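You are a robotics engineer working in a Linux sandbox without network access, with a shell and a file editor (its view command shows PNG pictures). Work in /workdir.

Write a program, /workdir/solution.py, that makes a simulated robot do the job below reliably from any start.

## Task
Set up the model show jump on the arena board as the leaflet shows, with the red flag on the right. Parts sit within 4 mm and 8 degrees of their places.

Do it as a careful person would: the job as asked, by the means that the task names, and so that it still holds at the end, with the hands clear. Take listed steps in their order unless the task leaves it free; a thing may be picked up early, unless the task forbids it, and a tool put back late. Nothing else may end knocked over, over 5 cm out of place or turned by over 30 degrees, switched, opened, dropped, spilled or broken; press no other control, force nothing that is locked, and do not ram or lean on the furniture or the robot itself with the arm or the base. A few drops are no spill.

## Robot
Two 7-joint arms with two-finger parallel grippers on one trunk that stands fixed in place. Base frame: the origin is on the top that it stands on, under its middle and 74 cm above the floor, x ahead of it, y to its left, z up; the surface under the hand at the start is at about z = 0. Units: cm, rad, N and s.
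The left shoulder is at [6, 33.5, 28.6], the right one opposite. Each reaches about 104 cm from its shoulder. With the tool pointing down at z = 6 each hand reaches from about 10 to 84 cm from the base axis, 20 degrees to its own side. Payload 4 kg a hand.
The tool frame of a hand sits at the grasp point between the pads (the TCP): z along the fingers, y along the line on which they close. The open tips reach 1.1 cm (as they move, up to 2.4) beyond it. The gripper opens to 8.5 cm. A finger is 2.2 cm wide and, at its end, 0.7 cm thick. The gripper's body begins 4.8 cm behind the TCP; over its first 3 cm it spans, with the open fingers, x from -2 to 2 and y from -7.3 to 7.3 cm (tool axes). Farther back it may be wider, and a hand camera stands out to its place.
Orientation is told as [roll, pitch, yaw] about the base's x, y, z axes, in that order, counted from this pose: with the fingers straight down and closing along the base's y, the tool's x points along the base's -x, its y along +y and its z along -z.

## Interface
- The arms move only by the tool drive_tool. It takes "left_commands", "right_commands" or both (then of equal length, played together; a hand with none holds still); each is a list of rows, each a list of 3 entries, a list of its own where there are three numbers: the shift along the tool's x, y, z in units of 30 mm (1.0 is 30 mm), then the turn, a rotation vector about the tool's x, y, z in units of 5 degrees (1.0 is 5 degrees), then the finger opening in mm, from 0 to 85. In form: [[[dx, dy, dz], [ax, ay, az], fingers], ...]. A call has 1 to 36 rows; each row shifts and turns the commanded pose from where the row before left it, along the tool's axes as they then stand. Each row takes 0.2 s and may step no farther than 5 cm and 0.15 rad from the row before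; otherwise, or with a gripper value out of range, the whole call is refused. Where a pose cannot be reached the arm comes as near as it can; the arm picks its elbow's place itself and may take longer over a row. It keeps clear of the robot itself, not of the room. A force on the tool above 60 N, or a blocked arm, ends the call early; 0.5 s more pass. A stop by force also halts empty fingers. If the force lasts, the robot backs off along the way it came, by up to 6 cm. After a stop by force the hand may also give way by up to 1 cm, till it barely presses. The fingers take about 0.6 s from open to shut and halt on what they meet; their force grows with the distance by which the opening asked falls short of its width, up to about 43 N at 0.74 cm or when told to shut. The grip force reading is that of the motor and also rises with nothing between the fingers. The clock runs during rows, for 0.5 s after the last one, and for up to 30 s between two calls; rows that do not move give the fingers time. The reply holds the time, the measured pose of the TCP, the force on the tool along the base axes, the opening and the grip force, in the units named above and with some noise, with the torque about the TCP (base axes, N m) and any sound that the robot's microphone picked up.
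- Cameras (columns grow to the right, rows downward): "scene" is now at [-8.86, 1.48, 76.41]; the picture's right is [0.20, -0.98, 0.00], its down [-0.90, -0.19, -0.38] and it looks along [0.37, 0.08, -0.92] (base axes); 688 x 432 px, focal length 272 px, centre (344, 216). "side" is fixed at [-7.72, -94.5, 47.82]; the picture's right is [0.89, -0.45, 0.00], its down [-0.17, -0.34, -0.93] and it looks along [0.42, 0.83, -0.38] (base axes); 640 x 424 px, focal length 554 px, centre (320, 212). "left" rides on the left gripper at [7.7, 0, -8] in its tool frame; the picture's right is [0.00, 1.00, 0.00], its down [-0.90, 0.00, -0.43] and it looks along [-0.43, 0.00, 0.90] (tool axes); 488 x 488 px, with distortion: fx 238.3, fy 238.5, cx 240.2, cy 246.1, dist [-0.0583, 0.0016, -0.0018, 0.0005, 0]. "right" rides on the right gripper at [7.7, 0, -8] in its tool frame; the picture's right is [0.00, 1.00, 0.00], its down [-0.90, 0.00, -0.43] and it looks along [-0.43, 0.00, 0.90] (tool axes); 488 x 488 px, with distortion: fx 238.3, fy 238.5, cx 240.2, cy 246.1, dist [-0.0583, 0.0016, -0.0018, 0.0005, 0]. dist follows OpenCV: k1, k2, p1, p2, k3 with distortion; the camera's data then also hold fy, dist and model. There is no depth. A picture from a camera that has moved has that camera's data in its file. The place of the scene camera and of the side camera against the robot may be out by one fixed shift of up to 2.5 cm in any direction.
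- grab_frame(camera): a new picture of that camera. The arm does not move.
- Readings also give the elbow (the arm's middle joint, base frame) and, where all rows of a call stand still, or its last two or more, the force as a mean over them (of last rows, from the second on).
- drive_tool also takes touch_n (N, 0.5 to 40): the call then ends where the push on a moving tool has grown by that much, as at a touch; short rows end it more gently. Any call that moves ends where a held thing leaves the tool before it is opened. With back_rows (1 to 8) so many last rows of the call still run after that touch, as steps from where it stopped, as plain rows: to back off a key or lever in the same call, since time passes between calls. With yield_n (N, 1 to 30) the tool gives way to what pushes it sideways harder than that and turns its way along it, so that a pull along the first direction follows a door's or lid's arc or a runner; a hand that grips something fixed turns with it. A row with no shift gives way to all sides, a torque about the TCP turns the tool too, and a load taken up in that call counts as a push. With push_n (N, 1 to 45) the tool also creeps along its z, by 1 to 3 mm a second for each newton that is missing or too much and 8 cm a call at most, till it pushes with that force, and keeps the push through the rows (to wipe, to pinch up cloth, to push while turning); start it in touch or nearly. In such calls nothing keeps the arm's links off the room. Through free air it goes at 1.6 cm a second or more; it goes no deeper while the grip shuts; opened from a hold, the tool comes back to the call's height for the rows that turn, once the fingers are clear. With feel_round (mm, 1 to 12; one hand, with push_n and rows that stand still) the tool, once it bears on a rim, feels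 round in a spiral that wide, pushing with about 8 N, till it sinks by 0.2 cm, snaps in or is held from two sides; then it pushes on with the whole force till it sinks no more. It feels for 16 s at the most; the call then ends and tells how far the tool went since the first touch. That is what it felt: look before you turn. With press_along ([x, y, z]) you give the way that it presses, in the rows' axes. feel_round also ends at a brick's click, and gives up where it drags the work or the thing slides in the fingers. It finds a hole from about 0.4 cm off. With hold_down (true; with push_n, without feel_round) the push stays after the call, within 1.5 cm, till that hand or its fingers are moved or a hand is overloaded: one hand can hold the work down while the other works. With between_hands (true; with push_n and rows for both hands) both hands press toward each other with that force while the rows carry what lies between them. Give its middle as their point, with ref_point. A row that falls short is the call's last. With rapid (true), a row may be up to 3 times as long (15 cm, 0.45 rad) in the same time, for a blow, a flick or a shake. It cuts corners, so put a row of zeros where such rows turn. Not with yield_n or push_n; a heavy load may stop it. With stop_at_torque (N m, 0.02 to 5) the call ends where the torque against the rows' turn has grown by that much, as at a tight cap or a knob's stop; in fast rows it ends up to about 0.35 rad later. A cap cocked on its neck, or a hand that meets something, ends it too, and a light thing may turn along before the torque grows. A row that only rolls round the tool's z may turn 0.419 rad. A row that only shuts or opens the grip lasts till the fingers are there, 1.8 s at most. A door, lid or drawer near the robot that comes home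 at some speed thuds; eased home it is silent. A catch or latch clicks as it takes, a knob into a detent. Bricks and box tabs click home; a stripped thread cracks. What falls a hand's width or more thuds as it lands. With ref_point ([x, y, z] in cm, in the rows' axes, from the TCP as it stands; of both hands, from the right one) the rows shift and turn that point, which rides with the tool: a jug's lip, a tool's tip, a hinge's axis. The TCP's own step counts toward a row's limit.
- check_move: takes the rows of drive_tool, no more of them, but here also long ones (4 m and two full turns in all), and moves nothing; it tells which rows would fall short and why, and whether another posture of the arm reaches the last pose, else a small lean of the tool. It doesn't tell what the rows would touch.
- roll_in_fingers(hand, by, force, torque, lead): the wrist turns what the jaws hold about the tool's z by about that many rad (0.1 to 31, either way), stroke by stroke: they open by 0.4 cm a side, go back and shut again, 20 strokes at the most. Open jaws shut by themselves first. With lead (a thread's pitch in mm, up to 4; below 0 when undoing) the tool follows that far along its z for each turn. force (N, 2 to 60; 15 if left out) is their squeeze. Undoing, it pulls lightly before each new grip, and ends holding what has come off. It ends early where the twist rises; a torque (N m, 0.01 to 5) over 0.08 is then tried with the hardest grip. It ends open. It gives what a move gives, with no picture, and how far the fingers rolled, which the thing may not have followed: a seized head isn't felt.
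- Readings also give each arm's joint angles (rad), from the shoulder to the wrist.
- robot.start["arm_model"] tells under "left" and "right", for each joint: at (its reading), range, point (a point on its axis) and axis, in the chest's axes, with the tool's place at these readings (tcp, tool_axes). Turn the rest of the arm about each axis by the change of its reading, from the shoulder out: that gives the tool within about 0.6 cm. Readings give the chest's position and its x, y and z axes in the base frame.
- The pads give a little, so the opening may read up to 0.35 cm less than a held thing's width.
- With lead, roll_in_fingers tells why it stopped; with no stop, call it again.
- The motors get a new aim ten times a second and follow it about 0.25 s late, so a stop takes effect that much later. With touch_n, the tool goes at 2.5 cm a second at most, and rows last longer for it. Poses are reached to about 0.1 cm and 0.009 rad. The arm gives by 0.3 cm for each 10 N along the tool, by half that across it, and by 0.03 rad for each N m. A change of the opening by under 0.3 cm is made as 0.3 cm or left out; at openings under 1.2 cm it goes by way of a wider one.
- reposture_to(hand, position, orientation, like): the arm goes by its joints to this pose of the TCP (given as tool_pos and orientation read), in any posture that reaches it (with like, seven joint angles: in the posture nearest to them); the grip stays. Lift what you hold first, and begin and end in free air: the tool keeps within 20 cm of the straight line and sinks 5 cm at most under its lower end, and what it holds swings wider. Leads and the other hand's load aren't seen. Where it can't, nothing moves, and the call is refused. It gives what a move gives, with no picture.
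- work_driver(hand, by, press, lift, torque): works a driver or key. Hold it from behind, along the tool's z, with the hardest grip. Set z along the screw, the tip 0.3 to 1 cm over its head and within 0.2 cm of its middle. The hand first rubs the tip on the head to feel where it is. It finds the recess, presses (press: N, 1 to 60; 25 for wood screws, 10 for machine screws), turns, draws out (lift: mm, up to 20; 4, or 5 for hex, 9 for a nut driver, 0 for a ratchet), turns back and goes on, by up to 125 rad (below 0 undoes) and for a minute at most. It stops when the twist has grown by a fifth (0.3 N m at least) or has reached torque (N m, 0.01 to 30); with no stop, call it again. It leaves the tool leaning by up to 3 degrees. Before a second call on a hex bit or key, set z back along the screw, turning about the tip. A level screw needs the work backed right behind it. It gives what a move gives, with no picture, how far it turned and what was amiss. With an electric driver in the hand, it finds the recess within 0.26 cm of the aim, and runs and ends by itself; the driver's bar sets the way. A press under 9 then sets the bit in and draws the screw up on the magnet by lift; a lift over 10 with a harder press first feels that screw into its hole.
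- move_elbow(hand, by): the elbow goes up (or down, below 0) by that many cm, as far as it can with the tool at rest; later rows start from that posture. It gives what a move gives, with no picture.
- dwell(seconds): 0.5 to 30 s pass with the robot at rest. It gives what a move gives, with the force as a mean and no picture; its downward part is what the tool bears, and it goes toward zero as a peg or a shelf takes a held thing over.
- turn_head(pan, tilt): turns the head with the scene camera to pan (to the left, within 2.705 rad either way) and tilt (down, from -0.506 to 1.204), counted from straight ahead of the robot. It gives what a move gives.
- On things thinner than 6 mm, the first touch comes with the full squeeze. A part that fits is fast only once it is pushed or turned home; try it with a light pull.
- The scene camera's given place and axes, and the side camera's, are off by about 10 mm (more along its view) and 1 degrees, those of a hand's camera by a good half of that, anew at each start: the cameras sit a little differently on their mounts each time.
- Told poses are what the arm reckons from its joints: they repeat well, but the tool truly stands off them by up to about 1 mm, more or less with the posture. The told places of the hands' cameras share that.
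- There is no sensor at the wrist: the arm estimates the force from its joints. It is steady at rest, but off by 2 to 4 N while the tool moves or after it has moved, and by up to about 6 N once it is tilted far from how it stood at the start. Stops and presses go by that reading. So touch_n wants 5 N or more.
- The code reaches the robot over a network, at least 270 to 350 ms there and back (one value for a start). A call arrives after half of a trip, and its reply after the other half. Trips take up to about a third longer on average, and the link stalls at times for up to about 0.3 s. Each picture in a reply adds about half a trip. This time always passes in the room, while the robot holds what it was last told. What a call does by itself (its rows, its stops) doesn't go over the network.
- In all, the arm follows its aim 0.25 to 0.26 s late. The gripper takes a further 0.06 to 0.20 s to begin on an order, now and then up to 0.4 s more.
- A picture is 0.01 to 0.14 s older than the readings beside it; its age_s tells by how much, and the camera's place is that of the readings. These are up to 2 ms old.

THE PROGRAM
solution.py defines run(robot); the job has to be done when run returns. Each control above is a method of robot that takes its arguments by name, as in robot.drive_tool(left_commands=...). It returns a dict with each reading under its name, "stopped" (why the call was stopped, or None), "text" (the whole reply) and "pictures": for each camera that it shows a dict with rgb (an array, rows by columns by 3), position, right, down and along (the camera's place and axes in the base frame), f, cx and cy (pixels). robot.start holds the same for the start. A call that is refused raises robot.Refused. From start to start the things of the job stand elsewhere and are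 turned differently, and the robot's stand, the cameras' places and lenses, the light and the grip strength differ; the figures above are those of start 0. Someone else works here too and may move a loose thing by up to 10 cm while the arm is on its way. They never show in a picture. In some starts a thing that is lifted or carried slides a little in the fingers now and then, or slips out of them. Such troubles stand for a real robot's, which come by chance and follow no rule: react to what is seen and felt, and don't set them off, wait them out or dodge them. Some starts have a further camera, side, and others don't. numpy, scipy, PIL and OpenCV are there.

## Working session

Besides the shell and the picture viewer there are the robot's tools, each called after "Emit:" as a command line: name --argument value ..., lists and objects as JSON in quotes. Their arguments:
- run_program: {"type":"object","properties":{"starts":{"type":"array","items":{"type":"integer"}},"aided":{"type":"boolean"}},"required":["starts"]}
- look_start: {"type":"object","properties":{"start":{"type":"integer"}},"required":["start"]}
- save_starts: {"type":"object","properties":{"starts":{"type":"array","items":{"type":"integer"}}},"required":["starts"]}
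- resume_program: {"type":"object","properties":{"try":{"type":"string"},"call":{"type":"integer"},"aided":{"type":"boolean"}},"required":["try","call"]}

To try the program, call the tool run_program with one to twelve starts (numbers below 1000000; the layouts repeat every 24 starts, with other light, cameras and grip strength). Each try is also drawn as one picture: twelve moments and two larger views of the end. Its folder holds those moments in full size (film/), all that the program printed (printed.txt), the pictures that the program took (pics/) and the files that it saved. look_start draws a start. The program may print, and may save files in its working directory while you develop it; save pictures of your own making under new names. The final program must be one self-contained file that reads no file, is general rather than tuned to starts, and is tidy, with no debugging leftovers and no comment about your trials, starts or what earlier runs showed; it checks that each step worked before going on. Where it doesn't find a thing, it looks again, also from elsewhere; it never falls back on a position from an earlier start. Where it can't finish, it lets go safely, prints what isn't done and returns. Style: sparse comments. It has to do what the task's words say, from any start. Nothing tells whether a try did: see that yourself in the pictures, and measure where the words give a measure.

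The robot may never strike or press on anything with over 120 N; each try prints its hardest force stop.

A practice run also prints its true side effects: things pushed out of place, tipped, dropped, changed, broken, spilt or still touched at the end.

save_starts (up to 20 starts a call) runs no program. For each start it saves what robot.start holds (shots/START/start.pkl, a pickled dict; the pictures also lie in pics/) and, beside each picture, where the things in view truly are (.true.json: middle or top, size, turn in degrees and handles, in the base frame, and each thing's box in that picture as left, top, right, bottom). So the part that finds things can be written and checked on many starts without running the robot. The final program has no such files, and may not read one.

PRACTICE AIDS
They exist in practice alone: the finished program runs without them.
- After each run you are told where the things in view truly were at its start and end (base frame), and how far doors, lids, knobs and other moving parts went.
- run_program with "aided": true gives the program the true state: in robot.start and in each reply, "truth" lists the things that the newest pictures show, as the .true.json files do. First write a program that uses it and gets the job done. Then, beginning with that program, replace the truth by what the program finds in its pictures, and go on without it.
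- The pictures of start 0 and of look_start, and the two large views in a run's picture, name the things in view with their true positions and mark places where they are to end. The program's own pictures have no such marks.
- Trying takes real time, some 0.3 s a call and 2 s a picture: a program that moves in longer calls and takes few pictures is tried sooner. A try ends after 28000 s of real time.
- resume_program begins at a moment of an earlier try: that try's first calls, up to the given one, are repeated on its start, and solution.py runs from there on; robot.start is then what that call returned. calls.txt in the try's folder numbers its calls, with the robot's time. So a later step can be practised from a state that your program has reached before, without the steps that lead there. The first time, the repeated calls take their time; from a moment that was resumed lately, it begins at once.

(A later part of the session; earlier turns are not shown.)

Emit:
run_program --starts '[16,1]' --aided true

```text
start 16: the program ran to its end; ended at 3457 s after 1351 calls; force stops 0; side effects: none; picture: runs/011_start16/film.png
truly, at the start (base frame, cm): arena board middle [31.0, 2.0, 0.9], turned -90.0 degrees; short standard middle [46.5, 35.2, 6.6], turned -88.0 degrees; jump cup middle [20.1, -19.8, 0.8], turned -61.0 degrees; short standard middle [46.9, 24.0, 6.6], turned -88.0 degrees; jump cup middle [44.6, -5.9, 0.8], turned -56.0 degrees; red striped pole middle [24.7, 39.0, 1.8], turned -91.0 degrees; tall standard middle [46.2, 40.8, 8.6], turned -88.0 degrees; jump cup middle [41.3, -37.2, 0.8], turned 103.0 degrees; tall standard middle [46.7, 29.6, 8.6], turned -88.0 degrees; jump cup middle [31.5, -33.7, 0.8], turned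 -86.0 degrees; blue striped pole middle [29.7, 39.0, 1.8], turned -91.0 degrees; brick wall middle [24.5, -47.5, 2.5], turned 117.0 degrees; flower planter middle [16.9, -13.0, 1.6], turned -160.0 degrees; white flag middle [43.2, -12.1, 3.0], turned -80.0 degrees; flower planter middle [48.4, -18.9, 1.6], turned -99.0 degrees; red flag middle [58.2, -29.8, 3.0], turned 46.0 degrees
truly, at the end (base frame, cm): arena board middle [31.0, 1.0, 0.9], turned -90.0 degrees; short standard middle [46.5, 35.2, 6.6], turned -88.0 degrees; jump cup middle [20.1, -19.8, 0.8], turned -61.0 degrees; short standard middle [46.9, 24.0, 6.6], turned -88.0 degrees; jump cup middle [44.6, -5.9, 0.8], turned -56.0 degrees; red striped pole middle [24.7, 39.0, 1.8], turned -91.0 degrees; tall standard middle [46.2, 40.8, 8.6], turned -88.0 degrees; jump cup middle [41.3, -37.2, 0.8], turned 103.0 degrees; tall standard middle [46.7, 29.6, 8.6], turned -88.0 degrees; jump cup middle [31.5, -33.7, 0.8], turned -86.0 degrees; blue striped pole middle [29.7, 39.0, 1.8], turned -91.0 degrees; brick wall middle [31.0, 1.0, 3.8], turned 89.0 degrees; flower planter middle [14.1, -6.1, 1.1], turned -90.0 degrees; white flag middle [43.2, -12.1, 3.0], turned -80.0 degrees; flower planter middle [25.5, -4.0, 2.9], turned -90.0 degrees; red flag middle [58.2, -29.8, 3.0], turned 46.0 degrees
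Trying again: the board wasn't seen at the slot.
Trying again: the board wasn't seen at the slot.
Trying again: the left planter didn't go home.
Trying again: the planter slipped out of the fingers.
Trying again: the board wasn't seen at the slot.
Trying again: the planter slipped out of the fingers.
Trying again: the left planter didn't go home.
Trying again: the planter slipped out of the fingers.
Not done: the left planter, the right short standard, the left short standard, the right tall standard, the left tall standard, the cup on the right short standard, the cup on the left short standard, the cup on the right tall standard, the cup on the left tall standard, the red pole, the blue pole, the red flag, the white flag.
sim 3457 s, real 2583 s, 252 pictures

start 1: the program ran to its end; ended at 1637 s after 571 calls; force stops 0; side effects: none; picture: runs/011_start1/film.png
truly, at the start (base frame, cm): arena board middle [30.4, 22.2, 0.9], turned -87.0 degrees; short standard middle [38.8, 56.9, 6.6], turned -83.0 degrees; jump cup middle [56.7, -3.9, 0.8], turned 115.0 degrees; short standard middle [40.1, 45.8, 6.6], turned -83.0 degrees; jump cup middle [30.4, -1.2, 0.8], turned 109.0 degrees; red striped pole middle [24.0, 58.2, 1.8], turned -86.0 degrees; tall standard middle [38.1, 62.5, 8.6], turned -83.0 degrees; jump cup middle [48.4, 4.5, 0.8], turned -67.0 degrees; tall standard middle [39.4, 51.3, 8.6], turned -83.0 degrees; jump cup middle [34.8, -27.4, 0.8], turned -36.0 degrees; blue striped pole middle [29.0, 58.5, 1.8], turned -86.0 degrees; brick wall middle [5.8, 14.6, 2.5], turned -88.0 degrees; flower planter middle [51.6, -17.8, 1.6], turned 49.0 degrees; white flag middle [44.4, -6.3, 3.0], turned 48.0 degrees; flower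 planter middle [36.7, -8.1, 1.6], turned -33.0 degrees; red flag middle [40.7, -17.6, 3.0], turned -104.0 degrees
truly, at the end (base frame, cm): arena board middle [30.5, 22.2, 0.9], turned -87.0 degrees; short standard middle [29.7, 35.7, 6.7], turned -87.0 degrees; jump cup middle [35.9, 35.0, 11.9], turned -87.0 degrees; short standard middle [31.2, 8.7, 6.7], turned 93.0 degrees; jump cup middle [31.1, 9.8, 8.9], turned 93.0 degrees; red striped pole middle [24.0, 58.2, 1.8], turned -86.0 degrees; tall standard middle [37.4, 9.1, 8.7], turned -177.0 degrees; jump cup middle [37.4, 10.2, 11.9], turned 93.0 degrees; tall standard middle [35.9, 36.1, 8.7], turned -87.0 degrees; jump cup middle [47.0, 13.2, 1.1], turned 106.0 degrees; blue striped pole middle [29.0, 58.5, 1.8], turned -86.0 degrees; brick wall middle [30.5, 22.2, 3.8], turned -87.0 degrees; flower planter middle [24.7, 26.9, 2.9], turned -87.0 degrees; white flag middle [44.4, -6.3, 3.0], turned 48.0 degrees; flower planter middle [25.2, 17.0, 2.9], turned 93.0 degrees; red flag middle [40.7, -17.6, 3.0], turned -104.0 degrees
Trying again: the tall standard slipped out of the fingers.
Trying again: the cup wasn't seen at the slot.
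Trying again: the cup wasn't seen at the slot.
Trying again: the cup wasn't seen at the slot.
Trying again: the cup slipped out of the fingers.
Trying again: the board wasn't seen at the slot.
Trying again: the board wasn't seen at the slot.
Trying again: the board wasn't seen at the slot.
Trying again: the board wasn't seen at the slot.
Stopping: the cup slipped out of the fingers.
Not done: the cup on the left short standard, the cup on the left tall standard, the red pole, the blue pole, the red flag, the white flag.
sim 1637 s, real 1283 s, 125 pictures
```

```bash
cd /workdir && ls && wc -l src/*.py
```

```text
__pycache__
build.sh
c1.py
c2.py
c3.py
devlib.py
dims.py
ed.py
fake.py
fk.sh
m1.py
m2.py
m3.py
mounts16.pkl
pics
reg.py
runs
samples.pkl
shots
snaplib.py
solution.py
src
src_010
start0
startmounts.pkl
t1.py
t10.py
t11.py
t12.py
t2.py
t3.py
t4.py
t5.py
t6.py
t7.py
t8.py
t9.py
t_follow.py
t_kin.py
t_lay.py
t_spot.py
tools_list.py
truthlib.py
v
v24.py
v6.py
v8.py
v8b.py
   173 src/10_geom.py
   120 src/20_arm.py
   175 src/30_fit.py
   151 src/40_kinds.py
   325 src/50_spot.py
   197 src/60_motion.py
   100 src/70_plan.py
   211 src/80_world.py
   464 src/90_job.py
    69 src/dev_hook.py
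    52 src/explore2.py
    62 src/explore_base.py
     1 src/x_survey.py
  2100 total
```

```bash
cd /workdir && cat src/90_job.py
```

```text
# ---------------------------------------------------------------- the job

CAMERA_AT, CAMERA_ALONG = np.array([7.7, 0, -8]), np.array([-0.433, 0, 0.901])


def vantage(target, azimuth, lean, height):
    """The tool pose whose camera looks at a point from a height."""
    R = spin(Z * azimuth) @ spin(-Y * lean) @ DOWN
    along = R @ CAMERA_ALONG
    return pose(target + along * (height - target[2]) / along[2] - R @ CAMERA_AT, R)


def spot(T, cost=0.0):
    """A place on the bare bench, as a goal."""
    return SimpleNamespace(kind=None, T=T, entry=0.0, cost=cost)


def nearest_rest(kind, T):
    return max(kind.rests, key=lambda R: R[2] @ T[2, :3])


class Job:
    def __init__(self, robot):
        self.robot, self.world = robot, World()
        self.arms = [Arm(robot, name) for name in HANDS]
        self.scene_mount, self.margin = np.eye(4), 5.0
        self.busy, self.view, self.overview = None, None, None
        self.failed = []
        self.rng = np.random.default_rng(0)

    # ---- getting about and looking

    def other(self, arm):
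        return self.arms[arm is self.arms[0]]

    def space(self, arm, but=None, high=False, parked=False):
        world, other = self.world, self.other(arm)
        body = other.rest.body if parked else other.body()
        unknown = [k for k in STANDARD.values() if k in world.lacking() and not (arm.load and arm.load.kind is k)]
        floor = OVER_ALL_PARTS if high or unknown else OVER_LOW_PARTS
        return Space(arm.kin, world.things(but), world.fixtures(self.margin) + body.grown(1.2), floor)

    def choose_rest(self, arm):
        """A high, folded pose, as far round to the arm's own side as the house wall allows."""
        for azimuth in np.sign(arm.kin.shoulder[1]) * rad(np.arange(-40, 101, 10)):
            T = flat(*arm.kin.shoulder[:2], 50, azimuth) @ pose(26 * X, spin(Z * np.pi) @ DOWN)
            hand = hand_solid(8.5).at(T)
            if hand.gap(self.world.fixtures(self.margin), 2) >= 2 or not arm.rest:
                body = join([arm.kin.base, arm.kin.links(arm.kin.solve(T, 0)[0][0]), hand])
                arm.rest = SimpleNamespace(T=T, body=body)
            else:
                break

    def park(self, arm):
        if apart(arm.tool, arm.rest.T) > 2:
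            arm.travel(arm.rest.T, self.space(arm, high=True))

    def use(self, arm):
        self.park(self.other(arm))
        self.busy = arm

    def look(self, arm=None):
        camera = arm.name if arm else 'scene'
        view = View(self.robot.grab_frame(camera=camera)['pictures'][camera], arm.mount if arm else self.scene_mount)
        view.slop, view.tool = (0.0, arm.tool) if arm else (0.8, None)
        parts = [TRUNK] + [a.body() for a in self.arms if a is not arm]
        parts = [join(parts).grown(0.8)]
        if arm:
            parts += [(arm.kin.base + arm.kin.links(arm.q)).grown(0.5), (finger_solid(arm.width).grown(0.2) + PALM).at(arm.tool)]
            parts += [arm.load.kind.solid.at(arm.tool @ arm.hold).grown(0.25)] if arm.load else []
        view.robot = join(parts)
        self.view = view
        return view

    def vantages(self, arm, target, points):
        """Tool poses to look at a target from, each with its lean and the points that it would show."""
        fixed = join([TRUNK, self.other(arm).rest.body, arm.kin.base] + [s.grown(-0.1) for s in self.world.placed()])
        start = self.rng.uniform(0, 0.5)
        for azimuth, lean, height in itertools.product(start + rad(np.arange(0, 360, 30)), rad([0, 20, -20, 35]), (32, 38)):
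            T = vantage(target, azimuth, lean, height)
            if stretch(arm.kin, T) < 1:
                eye = place(T, CAMERA_AT)
                shows = unit(points - eye) @ T[:3, :3] @ CAMERA_ALONG > np.cos(rad(40))
                shows[shows] = ~(fixed + (finger_solid(8.5) + PALM).at(T)).hides(eye, points[shows])
                yield SimpleNamespace(arm=arm, T=T, target=target, shows=shows, cost=abs(lean) + 0.03 * (height - 32))

    def look_from(self, options):
        """Goes to the first of the vantages that can be reached and takes a picture."""
        spaces = {arm: self.space(arm, high=True, parked=True) for arm in self.arms}
        for option in options:
            arm, space = option.arm, spaces[option.arm]
            hand = hand_solid(8.5).at(option.T)
            if lowest(hand) < OVER_ALL_PARTS + 1 or hand.gap(space.things, 3) < 3 or hand.gap(space.column, 1) < 1:
                continue
            if any(cost < 0.8 for _, cost in space.postures(option.T[None])):
                self.use(arm)
                arm.opening = 8.5
                try:
                    arm.travel(option.T, self.space(arm, high=True))
                except Trouble:
                    continue
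                return self.look(arm)

    def look_at(self, target, points):
        """A picture of the first point with as many of the others as may be."""
        options = [v for arm in self.arms for v in self.vantages(arm, target, points) if v.shows[0]]
        most = max([v.shows.sum() for v in options], default=1)
        options.sort(key=lambda v: v.cost + 0.3 * (v.arm is not self.busy) - 2 * v.shows.sum() / most + self.rng.uniform(0, 0.2))
        return self.look_from(options)

    # ---- finding things

    def survey(self):
        world = self.world
        pan, tilt = self.robot.start['head pan, tilt']
        for by in (0, 0.5, -0.5, 0):
            if by or self.view:
                self.robot.turn_head(pan=pan + by, tilt=tilt)
            if world.leaflet is None or world.board is None:
                world.see_room(self.look())
                world.board = find_board(self.view, self.view.robot, 1.5) if world.board is None else world.board
            if not by and world.leaflet is not None and world.board is not None:
                break
        if world.board is None:
            raise Trouble("the board wasn't found")
        for arm in self.arms:
            self.choose_rest(arm)
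        views = [view for arm in self.arms for view in self.calibrate(arm)]
        self.park(self.busy)
        self.calibrate_scene(self.look())
        self.margin = 1.2
        for arm in self.arms:
            self.choose_rest(arm)
        for view in views + [self.overview]:
            world.observe(view)
        self.search(lambda: not world.lacking(), world.board[:3, 3])

    def calibrate(self, arm):
        """Finds how the hand's camera truly sits, from pictures of the board from several sides."""
        world = self.world
        points = place(world.board, BOARD.shape.points[::8])
        options = [v for x in (-7, 7) for v in self.vantages(arm, place(world.board, (x, 0, BOARD_TOP)), points)]
        views, boards = [], []
        for _ in range(8):
            def cost(v):
                turns_from = [angle(v.T, view.tool) for view in views]
                if not views:
                    return 2 * v.cost - 3 * v.shows.mean() + 0.1 * angle(v.T, arm.tool)
                same_end = np.linalg.norm(v.target - views[-1].on_level(views[-1].centre, BOARD_TOP)) < 7
                return 2 * v.cost - 3 * v.shows.mean() + 2 * max(1.1 - min(turns_from), 0) + 0.1 * turns_from[-1] + same_end
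            options.sort(key=cost)
            view = self.look_from(options)
            if view is None:
                break
            options = [v for v in options if angle(v.T, view.tool) > 0.1]
            world.prepare(view)
            T = find_board(view, view.robot, 0.7, world.board)
            if T is not None:
                views.append(view)
                boards.append(T)
            if len(views) == 4:
                break
        if len(views) < 3:
            raise Trouble(f"the {arm.name} camera didn't see the board")
        arm.mount, world.board = fit_mount(views, boards)
        return views

    def calibrate_scene(self, view):
        world = self.world
        world.prepare(view)
        T = find_board(view, view.robot, 1.5, world.board)
        if T is not None:
            self.scene_mount = fit_mount([view], [T], world.board)[0]
        world.see_room(view)
        self.overview = view

    def search(self, found, near, radius=np.inf):
        """Looks over the bench, outward from a point, till found() or till all of it has been seen."""
        world = self.world
        while not found():
            points = world.unseen[world.on_bench(world.unseen) & (np.linalg.norm(world.unseen - near, axis=1) < radius)]
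            if not len(points):
                return False
            bare = colour_at(self.overview, points[:, None] + bench_grid(1, 3.6), 'wood').mean(1) > 0.97
            points = points[np.argsort(np.linalg.norm(points - near, axis=1) + 50 * bare * (radius == np.inf))]
            close = points[np.linalg.norm(points - points[0], axis=1) < 32]
            view = self.look_at((points[0] + close.mean(0)) / 2, close + 2 * Z)
            if view:
                world.observe(view)
            world.unseen = world.unseen[np.linalg.norm(world.unseen - points[0], axis=1) > (1 if view else 8)]
        return True

    def look_over_all(self):
        self.park(self.busy)
        self.overview = self.look()
        self.world.observe(self.overview)

    def find(self, kind):
        """All the loose parts of a kind: a missing one is looked for where it was lost, then everywhere."""
        world = self.world

        def found():
            return kind not in world.lacking()

        near = world.lost.get(kind, world.board[:3, 3])
        for again in range(5):
            if again in (2, 4):
                self.look_over_all()
            if self.search(found, near, 18 if again < 2 else np.inf):
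                return [t for t in world.loose if t.kind is kind and not t.doubt]
            world.fallen.add(kind)
            world.lose(kind, near, np.inf if again else 16)
        raise Unfound(f"a {kind.name} wasn't found")

    # ---- bringing a part to its place

    def reluctance(self, arm, tool, thing=None):
        cost = 2.5 * sum(a is arm and apart(T, tool) < 1.5 and angle(T, tool) < 0.3 for a, T in self.failed)
        if thing is None:
            return cost
        there = apart(backed_off(tool), arm.tool) < 2 and angle(tool, arm.tool) < 0.15
        return cost + 0.4 * (arm is not self.busy) + 0.1 * angle(tool, arm.tool) - 0.7 * there

    def plan(self, things, goals, limit=np.inf):
        spaces = {(arm, thing): self.space(arm, thing, parked=True) for arm in self.arms for thing in things}
        return best_plan(self.arms, things, goals, lambda *key: spaces[key], self.reluctance, limit)

    def free_spots(self, kind, R, but=None):
        """Poses on bare bench for a part turned by R, well within reach."""
        world, spots = self.world, []
        around = world.things(but) + world.fixtures(self.margin + 3)
        grid = bench_grid(4, 62)
        reach = np.array([np.linalg.norm(grid[:, :2] - arm.kin.shoulder[:2], axis=1) for arm in self.arms])
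        for p in grid[np.argsort(np.maximum(np.abs(reach - 46).max(0), 8) + 0.1 * np.abs(reach - 46).min(0))]:
            if any(np.linalg.norm(p[:2] - T[:2, 3]) < 7 for T in spots):
                continue
            for yaw in rad(np.arange(0, 360, 45)):
                T = flat(*p, yaw) @ kind.resting(R, 0.0)
                solid = kind.solid.at(T)
                ground = solid.grown(2).corners().reshape(-1, 3) * [1, 1, 0]
                if solid.gap(around, 5) >= 4.5 and colour_at(self.overview, ground, 'wood').mean() > 0.8:
                    spots.append(T)
            if len(spots) >= 20:
                break
        return spots

    def choose(self, things, slots):
        """A plan straight to a slot; else to a spot on the bench from where that is easier; else to clear the way."""
        for s in slots:
            s.T = self.world.board @ s.at
        kind = things[0].kind
        best = self.plan(things, slots, DIRECT_LIMIT)
        if not best:
            onward = [(T, self.plan([Thing(kind, T, 0)], slots, DIRECT_LIMIT - 1)) for T in self.free_spots(kind, np.eye(3))]
            best = self.plan(things, slots + [spot(T, plan.cost + 1.5) for T, plan in onward if plan])
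        if not best:
            best = self.plan(things, [spot(T) for R in kind.rests if abs(R[2, 2]) < 0.5 for T in self.free_spots(kind, R)])
        targets = join([t.solid for t in things] + [kind.solid.at(s.T) for s in slots])
        for other in sorted(self.world.loose, key=lambda t: t.solid.gap(targets)):
            if not best and other.solid.gap(targets) < 4 and other not in things and not other.doubt:
                best = self.plan([other], [spot(T) for T in self.free_spots(other.kind, nearest_rest(other.kind, other.T))])
        if not best:
            for thing in things:
                self.world.mistrust(thing)
            raise Trouble(f'no way to take the {kind.name}')
        return best

    def approach(self, slots):
        """Brings a hand over a part and looks, till the plan rests on a close, fresh picture."""
        world = self.world
        for _ in range(10):
            plan = self.choose(self.find(slots[0].kind), slots)
            arm, thing, tool = plan.arm, plan.thing, plan.grasp.tool
            if (thing.view is self.view and self.view.tool is arm.tool and apart(arm.tool, backed_off(tool)) < 2.5
                    and angle(arm.tool, tool) < 0.2):
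                if thing.lead > 0.2:
                    return plan
                world.observe(self.look_at(thing.middle, thing.middle[None]) or self.look(arm))
                continue
            self.use(arm)
            arm.opening = max(plan.opening, 5.0)
            try:
                arm.travel(backed_off(tool), self.space(arm), [tool] + lift_poses(tool))
            except Trouble:
                self.failed.append((arm, tool))
                continue
            thing.error = max(thing.error, 0.3)
            world.observe(self.look(arm))
            if thing.view is not self.view and thing in world.loose:
                self.failed.append((arm, tool))
                world.mistrust(thing)
        raise Trouble(f"the {slots[0].kind.name} wasn't seen well enough to take")

    def take(self, plan):
        arm, thing, grasp = plan.arm, plan.thing, plan.grasp
        arm.opening = plan.opening
        arm.drive(line(arm.aim, backed_off(grasp.tool), 1) + [backed_off(grasp.tool)] * 2)
        met = arm.move(grasp.tool, 0.45, touch_n=9)
        if not met:
            arm.set_fingers(grasp.width - 0.8)
        if met or abs(arm.width - grasp.width) > 0.2:
            arm.set_fingers(plan.opening)
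            arm.move(backed_off(grasp.tool))
            self.failed += [(arm, grasp.tool)] * met
            thing.view, thing.error = None, 1.0
            raise Trouble(f'the fingers missed the {thing.kind.name}')
        self.world.loose.remove(thing)
        self.world.stands += thing.stand()
        off = inv(arm.tool) @ grasp.tool
        arm.load, arm.hold = thing, pose(off[:3, 3] * [1, 0, 1], spin(rotvec(off[:3, :3]) * Y)) @ grasp.hold
        first, second = (T @ inv(grasp.tool) @ arm.aim for T in lift_poses(grasp.tool))
        arm.drive(line(arm.aim, first, 0.5) + [first] + line(first, second, 1.5))

    def let_go(self, arm):
        arm.move(shifted(arm.aim, 0.05 * Z))
        arm.load = None
        arm.set_fingers(arm.width + 0.8)
        top = shifted(arm.aim, BACK_OFF * Z)
        arm.drive(line(arm.aim, shifted(arm.aim, 2 * Z), 0.7) + line(shifted(arm.aim, 2 * Z), top, 1.7))

    def lower(self, arm, tool, entry):
        """Lowers the load till it touches, slowly where it enters and lands."""
        heights, height = [], (arm.tool - tool)[2, 3]
        start = height
        while height > -0.6:
            height -= 0.12 if height < 0.5 or abs(height - entry) < 0.6 else 0.35
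            heights.append(height)
        arm.drive([shifted(arm.aim, (h - start) * Z) for h in heights], touch_n=6)

    def put_down(self, arm, T):
        tool = T @ inv(arm.hold)
        arm.travel(shifted(tool, 4 * Z), self.space(arm), [tool])
        arm.hold = see_load(self.look(arm), arm)[0]
        tool = T @ inv(arm.hold)
        arm.move(shifted(tool, 4 * Z))
        self.lower(arm, tool, 0.0)
        thing = Thing(arm.load.kind, T, 0.5)
        self.let_go(arm)
        self.world.loose.append(thing)
        self.world.observe(self.look(arm))

    def sight_slot(self, arm, at):
        """The tool pose that would seat the load, from one picture of both it and the board."""
        view = self.look(arm)
        arm.hold, score = see_load(view, arm)
        board = self.world.see_board(view)
        if board is None or score < 0.35:
            raise Trouble(f"the {'board' if board is None else arm.load.kind.name} wasn't seen at the slot")
        self.world.board = flat(*board[:2, 3], 0, heading(board))
        return board @ at @ inv(arm.hold)

    def standing_off(self, arm, at):
        """How far the load's foot is above its seat, and how far beside it."""
        foot = arm.load.kind.foot
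        tool = self.sight_slot(arm, at)
        off = place(arm.tool @ arm.hold, foot) - place(tool @ arm.hold, foot)
        return off[:, 2].max(), np.linalg.norm(off[:, :2].mean(0))

    def fit_in(self, plan):
        arm, goal, world = plan.arm, plan.goal, self.world
        at = goal.at @ plan.turn
        tool = world.board @ at @ inv(arm.hold)
        for _ in range(3):
            arm.travel(shifted(tool, (goal.entry + 3) * Z), self.space(arm), [tool])
            before, tool = tool, self.sight_slot(arm, at)
            if apart(before, tool) < 1.5:
                break
        for attempt in range(4):
            arm.move(shifted(tool, (goal.entry + 3) * Z))
            arm.move(shifted(tool, (goal.entry + 0.9) * Z), 1.0)
            tool = self.sight_slot(arm, at)
            arm.move_exactly(shifted(tool, (goal.entry + 0.5) * Z), place(arm.hold, goal.kind.foot))
            self.lower(arm, tool, goal.entry)
            above, beside = self.standing_off(arm, at)
            if above > 0.28 and attempt:
                arm.drive([arm.aim] * 2, push_n=10, feel_round=3, press_along=(-arm.aim[2, :3]).tolist())
                above, beside = self.standing_off(arm, at)
            if above < 0.28 and beside < 0.35:
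                break
            arm.move(shifted(arm.aim, (goal.entry + 1 - above) * Z), 0.5)
            tool = self.sight_slot(arm, at)
        else:
            self.failed += [(arm, tool), (arm, plan.grasp.tool)]
            raise Trouble(f"{goal.name} didn't go home")
        self.let_go(arm)
        goal.filled = True
        self.inspect([goal], self.look(arm))

    def inspect(self, slots, view=None):
        """Checks in pictures that slots hold their parts; those that don't are empty again."""
        world = self.world
        votes = {s.name: 0 for s in slots}
        for _ in range(3 + len(slots) // 3):
            open_ = [s for s in slots if votes[s.name] in (0, -1)]
            if not open_:
                break
            points = np.array([place(world.board @ s.at, s.kind.middle + [0, 0, s.kind.middle[2] + 0.7]) for s in open_])
            view = view or self.look_at((points[0] + points.mean(0)) / 2, points)
            board = view and world.see_board(view)
            for s in open_ if board is not None else []:
                there = world.see_slot(view, board, s)
                votes[s.name] = 1 if there else votes[s.name] - (there is not None)
            view = None
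        for s in slots:
            if votes[s.name] < 0:
                s.filled = False
                world.fallen.add(s.kind)
                world.lose(s.kind, place(world.board, s.at[:3, 3]))
        return all(s.filled for s in slots)

    def recover(self):
        """Empties the hands after a trouble."""
        for arm in self.arms:
            if arm.load and arm.width < arm.opening + 0.25:
                self.world.fallen.add(arm.load.kind)
                self.world.lose(arm.load.kind, arm.tool[:3, 3])
                arm.load = None
            elif arm.load:
                kind = arm.load.kind
                grasp = SimpleNamespace(hold=arm.hold, width=arm.width)
                space = self.space(arm)
                for T in self.free_spots(kind, nearest_rest(kind, arm.tool @ arm.hold)):
                    if setting(space, kind, grasp, T, 0.0) is not None:
                        self.put_down(arm, T)
                        break

    def build(self):
        world, troubles = self.world, 0
        for _ in range(80):
            slots = next(filter(None, ([s for s in step if not s.filled] for step in world.steps)), None)
            try:
                self.recover()
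                if slots is None:
                    if self.inspect(world.slots):
                        return
                    continue
                plan = self.approach(slots)
                self.take(plan)
                if plan.goal.kind:
                    self.fit_in(plan)
                    troubles = 0
                else:
                    self.put_down(plan.arm, plan.goal.T @ plan.turn)
            except Trouble as trouble:
                troubles += 1
                if troubles > 8:
                    raise
                print(f'Trying again: {trouble}.')


def run(robot):
    job = Job(robot)
    try:
        job.survey()
        job.build()
    except (Trouble, Unfound) as trouble:
        print(f'Stopping: {trouble}.')
    for arm in job.arms:
        if arm.rest:
            job.park(arm)
    undone = [s.name for s in job.world.slots if not s.filled]
    print('Not done: ' + ', '.join(undone) + '.' if undone else 'The jump is set up.')
```

```bash
cd /workdir && cat src/80_world.py src/70_plan.py
```

```text
# ---------------------------------------------------------------- what is known of the bench

def slot(name, kind, at, entry):
    """A part's place on the board; entry is how far above it the part begins to go in."""
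    return SimpleNamespace(name=name, kind=kind, at=at, entry=entry, filled=False, T=None, cost=0.0)


def leaflet_steps():
    """The slots in the leaflet's order. The board's x is to the right as seen from the planters' side."""
    sides = {1: 'right', -1: 'left'}
    recess = BOARD_TOP - RECESS_FLOOR
    steps = [[slot('the wall', WALL, flat(0, 0, RECESS_FLOOR), recess)],
             [slot(f'the {sides[s]} planter', PLANTER, flat(s * PLANTER_X, PLANTER_Y, RECESS_FLOOR), recess) for s in sides]]
    steps += [[slot(f'the {sides[s]} {size} standard', STANDARD[size], flat(s * SOCKET_X, y, SOCKET_FLOOR),
                    BOARD_TOP - SOCKET_FLOOR) for s in sides] for size, y in SOCKET_Y.items()]
    steps += [[slot(f'the cup on the {sides[s]} {size} standard', CUP,
                    flat(s * SOCKET_X, y, SOCKET_FLOOR + SHOULDER[size], np.pi * (s > 0)), POST_TOP[size] - SHOULDER[size])
               for size, y in SOCKET_Y.items() for s in sides]]
    steps += [[slot(f'the {POLE[size].name}', POLE[size], flat(0, y, SOCKET_FLOOR + SHOULDER[size] + POLE_ON_CUP),
                    POST_TOP[size] - SHOULDER[size] - 0.3)] for size, y in SOCKET_Y.items()]
    top = SOCKET_FLOOR + POST_TOP['tall']
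    return steps + [[slot(f'the {FLAG[s].name}', FLAG[s], flat(s * SOCKET_X, SOCKET_Y['tall'], top - FLAG_DEPTH, np.pi * (s < 0)),
                          FLAG_DEPTH)] for s in sides]


class Thing:
    """A loose part, as last seen. A doubtful one wasn't recognised there lately, but still counts as an obstacle."""

    def __init__(self, kind, T, error, view=None, lead=1.0):
        self.kind, self.T, self.error, self.view, self.lead, self.doubt = kind, T, error, view, lead, False

    @property
    def solid(self):
        return self.kind.solid.at(self.T)

    @property
    def middle(self):
        return place(self.T, self.kind.middle)

    def stand(self):
        """The piece of the rack or of the poles' cradle that it rests in."""
        ground = flat(*self.T[:2, 3], 0, heading(self.T))
        if self.kind in STANDARD.values() and self.T[2, 2] > 0.95 and abs(self.T[2, 3] - RACK_FLOOR) < 0.3:
            return [box(6.6, 6.6, (0, 1.7)).at(ground)]
        if self.kind in POLE.values() and abs(self.T[2, 3] - 0.6 - CRADLE_FLOOR) < 0.3:
            return [join([box(17, 6.6, (0, 0.5))] + [box((x, x + 1.6), 5.2, (0, 2.2)) for x in (-8.5, 6.9)]).at(ground)]
        return []


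def sighting_error(view, point):
    sight = point - view.eye
    return view.slop + 1.2 * (sight @ sight) / max(-sight[2], 0.4 * np.linalg.norm(sight)) / view.f[0]


def refind(view, thing, blocks, slack, fallen):
    """A part's pose and lead if it shows within about slack of where it was."""
    kind, T = thing.kind, thing.T
    steps = np.array([0, 1, -1, 2, -2]) * max(slack, 0.5)
    moves = np.array(list(itertools.product(steps, steps, steps / max(kind.radius, 2.5))))
    tried, merits = climb(view, kind, turned(T[None], thing.middle[None], moves)[0], 3, (0.7, 0.35, 0.2, 0.1))
    poses = [T] + list(tried[merits >= merits.max() - 0.2 * abs(merits.max())])
    T, edges, lead = best_fit(view, kind, poses, blocks, 0.5, fallen, thing)
    return (T, lead) if edges > 0.45 and looks_right(view, kind, T, 0.25, edges) else (None, 0)


class World:
    def __init__(self):
        self.board = self.house = self.leaflet = None
        self.steps = leaflet_steps()
        self.slots = [s for step in self.steps for s in step]
        self.loose, self.stands, self.fallen, self.lost = [], [], set(), {}
        self.unseen = bench_grid(5)

    def placed(self):
        return [s.kind.solid.at(self.board @ s.at) for s in self.slots if s.filled]

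    def things(self, but=None):
        stands = self.stands + [stand for t in self.loose for stand in t.stand()]
        return join([BOARD.solid.at(self.board)] + self.placed() + stands + [t.solid for t in self.loose if t is not but])

    def fixtures(self, margin):
        solids = [TRUNK.grown(1.0)]
        if self.house is not None:
            solids.append(box(400, (-5 - margin, 40), (0, 200)).at(self.house))
        if self.leaflet is not None:
            solids.append(LEAFLET.solid.at(self.leaflet).grown(margin))
        return join(solids)

    def on_bench(self, p):
        near = (np.linalg.norm(p, axis=-1) < 90) & (np.linalg.norm(p, axis=-1) > 4) & (p[..., 0] > -30)
        if self.house is None or self.leaflet is None:
            return near
        along = place(inv(self.house), p) - (inv(self.house) @ self.leaflet)[0, 3] * X
        x, y, _ = np.moveaxis(place(inv(self.leaflet), p), -1, 0)
        return near & (along[..., 1] < -3) & (np.abs(along[..., 0]) < 78) & ((np.abs(x) > 21) | (y < 0))

    def levels(self, p):
        beyond = (np.abs(place(inv(self.board), p)[:2]) - BOARD.solid.h[0, :2]).max()
        return [0.0] * bool(beyond > -2) + [BOARD_TOP] * bool(beyond < 1)

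    def lacking(self):
        return [kind for kind in KIT if sum(t.kind is kind and not t.doubt for t in self.loose) < self.wanted(kind)]

    def wanted(self, kind):
        return sum(s.kind is kind and not s.filled for s in self.slots)

    def prepare(self, view):
        view.colours = colour_maps(view, None if self.board is None else BOARD.solid.at(self.board))
        view.clear = ~silhouette(view, view.robot)

    def see_room(self, view):
        self.prepare(view)
        house = find_house(view)
        if house is not None:
            leaflet = find_leaflet(view, house, view.robot)
            self.house, self.leaflet = house, self.leaflet if leaflet is None else leaflet

    def see_board(self, view):
        """The board's pose as a picture shows it; it is looked for anew if it has gone."""
        blocks = join([view.robot] + [solid.grown(0.15) for solid in self.placed()] + [t.solid for t in self.loose])
        for slack in (0.3, 1.2):
            T, score = settle(view, BOARD, self.board, blocks, slack)
            if score > 0.5:
                return T
        self.prepare(view)
        return find_board(view, view.robot)

    def observe(self, view):
        """Follows the known parts in a picture and spots the lacking ones."""
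        self.prepare(view)
        covers = [solid.grown(0.3) for solid in self.placed()]
        covers += [] if self.leaflet is None else [LEAFLET.solid.first().at(self.leaflet).grown(0.7)]
        if covers:
            view.clear &= ~silhouette(view, join(covers))
        if view.slop < 0.5:
            seen = (colour_at(view, self.unseen, None) & colour_at(view, self.unseen + 3 * Z, None)
                    & view.inside(view.project(self.unseen), 30) & (np.linalg.norm(self.unseen - view.eye, axis=1) < 48))
            self.unseen = self.unseen[~seen]
        for thing in sorted(self.loose, key=lambda t: np.linalg.norm(t.middle - view.eye)):
            self.track(view, thing)
        blocks = join([view.robot] + self.placed() + [t.solid for t in self.loose if not t.doubt])
        for kind, T, lead in spot_parts(view, self.lacking(), self.levels, self.on_bench, blocks, self.fallen):
            self.add(Thing(kind, T, sighting_error(view, T[:3, 3]), view, lead))

    def track(self, view, thing):
        kind, error = thing.kind, sighting_error(view, thing.middle)
        (whole,), (clear,), _ = agreement(view, kind, thing.T)
        if clear > max(0.3 * whole, 30) and error < max(1.3 * thing.error, 0.35):
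            blocks = join([view.robot] + self.placed() + [t.solid for t in self.loose if t is not thing and not t.doubt])
            T, lead = refind(view, thing, blocks, thing.error + error, kind in self.fallen)
            if T is not None:
                if error < 1.3 * thing.error or unlike(kind, T, thing.T, 2 * error + 0.3):
                    thing.T, thing.error, thing.view = T, error * (whole / clear) ** 0.5, view
                thing.doubt, thing.lead = False, lead
            elif clear > 0.6 * whole:
                self.mistrust(thing)
                place_ = silhouette(view, thing.solid) & view.clear
                if place_.any() and view.colours[place_, COLOURS.index('wood')].mean() > 0.85:
                    self.loose.remove(thing)
        if not thing.doubt:
            view.clear &= ~silhouette(view, thing.solid.grown(0.25 + (thing.view is not view) * error))

    def mistrust(self, thing):
        if not thing.doubt:
            thing.doubt = True
            self.lose(thing.kind, thing.middle)

    def lose(self, kind, point, radius=16):
        """The bench round a point has to be looked at again."""
        self.lost[kind] = point * [1, 1, 0]
        grid = bench_grid(5)
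        self.unseen = np.unique(np.vstack([self.unseen, grid[np.linalg.norm(grid - self.lost[kind], axis=1) < radius]]), axis=0)

    def add(self, new):
        """Takes in a newly spotted part, in place of doubtful ones that it accounts for."""
        self.loose = [t for t in self.loose if not (t.doubt and t.kind is new.kind and t.solid.gap(new.solid, 0) < 0)] + [new]

    def see_slot(self, view, board, place_):
        """Whether a picture shows a part in its slot; None if it doesn't show enough."""
        others = [s.kind.solid.at(board @ s.at) for s in self.slots if s.filled and s is not place_]
        blocks = join([view.robot, BOARD.solid.at(board)] + others)
        T = board @ place_.at
        shown = len(shown_edges(view, place_.kind.shape, inv(view.T) @ T, blocks.at(inv(view.T)))[0])
        if shown < 25:
            return None
        found, score = settle(view, place_.kind, T, blocks, 0.3, 0.01)
        return bool(score > 0.45 and apart(found, T) < 0.35 and angle(found, T) < rad(7))


def see_load(view, arm):
    """The held part's pose in the tool's frame, and its edges' fit; it may have slid or turned between the pads."""
    kind, pads = arm.load.kind, pose((tip_reach(arm.width) - 1.0) * Z)
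    blocks = (finger_solid(arm.width) + PALM).grown(0.12).at(arm.tool)

    def fit(hold, slack, reaches):
        def held(x):
            return pads @ nudge(x) @ inv(pads) @ hold

        result = fit_edges([(view, kind.shape, blocks)], lambda x: [inv(view.T) @ arm.tool @ held(x)],
                           [slack, 0.12, slack, 0.005, 0.12 * slack, 0.005], reaches)
        return held(result.x), result.score[0]

    fits = [fit(arm.hold, 0.08, [4, 3, 2, 1.5, 1.5])]
    slides = itertools.product((0, 0.4, -0.4), (0, 0.4), (0, 0.14, -0.14))
    fits += [fit(pads @ pose((x, 0, z), spin(Y * turn)) @ inv(pads) @ arm.hold, 0.5, [7, 5, 3, 2, 1.5, 1.5])
             for x, z, turn in (slides if fits[0][1] < 0.75 else [(0, 0, 0)])]
    costs = misfits(view, kind, [arm.tool @ hold for hold, _ in fits], ~silhouette(view, blocks))
    costs -= [score for _, score in fits]
    return fits[0] if costs[0] < costs.min() + 0.08 else fits[costs.argmin()]


# ---------------------------------------------------------------- choosing a grasp

TILTS = rad([0, 12, -12, 24, -24, 37, -37, 45, -45, 53, -53])
BACK_OFF, TIP_CLEARANCE, DIRECT_LIMIT = 8.5, 0.25, 5.0


def backed_off(T, by=BACK_OFF):
    return T @ pose(-by * Z)


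def grasps(kind, T):
    """Ways to take a thing that lies at T."""
    for g in kind.grips:
        across = T[:3, :3] @ g.across
        if abs(across[2]) > 0.4:
            continue
        for flip, tilt, back in itertools.product((1, -1), TILTS, (0, 0.35, 0.7)):
            y = flip * across
            z = spin(y * tilt) @ unit(y * y[2] - Z)
            tip = place(T, g.at) + (g.depth - back) * z
            tip[2] = max(tip[2], TIP_CLEARANCE + 1.1 * abs(np.sin(tilt)) + (g.width / 2 + 1.4) * abs(y[2]))
            if (tip - place(T, g.at)) @ z > -0.15:
                tool = pose(tip - tip_reach(g.width) * z, np.column_stack([np.cross(y, z), y, z]))
                yield SimpleNamespace(tool=tool, hold=inv(tool) @ T, width=g.width,
                                      cost=g.cost + 3 * abs(tilt) + 2 * back)


def stretch(kin, T):
    """The cost of reaching far; infinite where the wrist would be too near or too far."""
    wrist = np.linalg.norm(T[:3, 3] - kin.lengths[2] * T[:3, 2] - kin.shoulder)
    return 0.06 * max(wrist - 55, 0) if 24.6 < wrist < 71 else np.inf


def hand_gap(space, poses, opening, width):
    """The room that the hand has along these poses, open, and at the first of them also shut."""
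    fingers = swept(finger_solid(opening), poses) + finger_solid(width).at(poses[0])
    body = swept(HAND_BODY, poses)
    if lowest(fingers) < TIP_CLEARANCE - 0.05 or lowest(body) < 1 or (fingers + body).gap(space.column, 0) < 0:
        return -1.0
    return min(fingers.gap(space.things, 1), body.gap(space.things, 1.5) - 0.5)


def lift_poses(tool):
    """A thing leaves its seat straight up, then goes back the way the hand came."""
    return [shifted(tool, 2 * Z), shifted(backed_off(tool, 4), 2 * Z)]


def taking(space, kind, grasp):
    """The cost of taking a thing by a grasp and how wide to open for it, or None."""
    poses = [backed_off(grasp.tool, by) for by in (0, 1.5, 3.5, 6, BACK_OFF)]
    own = kind.solid.at(grasp.hold)
    if (finger_solid(grasp.width + 0.3) + HAND_BODY).gap(own, 0.1) < 0.1:
        return None
    if swept(own, lift_poses(grasp.tool)).gap(space.column, 0) < -0.6:
        return None
    for spare, extra in ((1.5, 0), (0.8, 1)):
        gap = hand_gap(space, poses, grasp.width + spare, grasp.width)
        if gap > 0.15 and hand_solid(grasp.width + spare).at(poses[-1]).gap(space.things, 1) >= 1:
            for _, cost in space.postures(np.array([poses[-1], poses[0], *lift_poses(grasp.tool), shifted(poses[-1], 8 * Z)])):
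                return cost + extra + 2 * max(0.6 - gap, 0), grasp.width + spare
            return None


def setting(space, kind, grasp, goal, entry):
    """The cost of setting a thing that is held by a grasp down at a goal, or None."""
    tool = goal @ inv(grasp.hold)
    poses = [shifted(tool, by * Z) for by in (0, 1.2, 2.5, 4.5, 7, entry + 5, BACK_OFF)]
    gap = hand_gap(space, poses, grasp.width + 0.8, grasp.width)
    if gap > 0.12 and swept(kind.solid.at(grasp.hold), poses).gap(space.column, 0) > -0.6:
        for _, cost in space.postures(np.array([poses[-2], tool, shifted(tool, 15 * Z)])):
            return cost + 2 * max(0.25 - gap, 0)


def best_plan(arms, things, goals, space_for, reluctance, limit=np.inf):
    """The cheapest way to bring one of the things to one of the goals with one arm."""
    options = []
    for thing, arm in itertools.product(things, arms):
        for grasp in grasps(thing.kind, thing.T):
            first = grasp.cost + stretch(arm.kin, grasp.tool) + reluctance(arm, grasp.tool, thing)
            for goal, S in itertools.product(goals if first < limit else [], thing.kind.alike):
                tool = goal.T @ S @ inv(grasp.hold)
                cost = first + goal.cost + stretch(arm.kin, tool) + 0.01 * apart(tool, grasp.tool)
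                if tool[2, 2] < -0.55 and cost < limit:
                    options.append((cost + reluctance(arm, tool), arm, thing, grasp, goal, S))
    best, taken = None, {}
    for cost, arm, thing, grasp, goal, S in sorted(options, key=lambda option: option[0]):
        if cost >= limit:
            break
        space = space_for(arm, thing)
        if id(grasp) not in taken:
            taken[id(grasp)] = taking(space, thing.kind, grasp)
        if taken[id(grasp)] and cost + taken[id(grasp)][0] < limit:
            extra = setting(space, thing.kind, grasp, goal.T @ S, goal.entry)
            if extra is not None and cost + taken[id(grasp)][0] + extra < limit:
                limit = cost + taken[id(grasp)][0] + extra
                best = SimpleNamespace(arm=arm, thing=thing, grasp=grasp, goal=goal, turn=S, cost=limit,
                                       opening=taken[id(grasp)][1])
    return best
```

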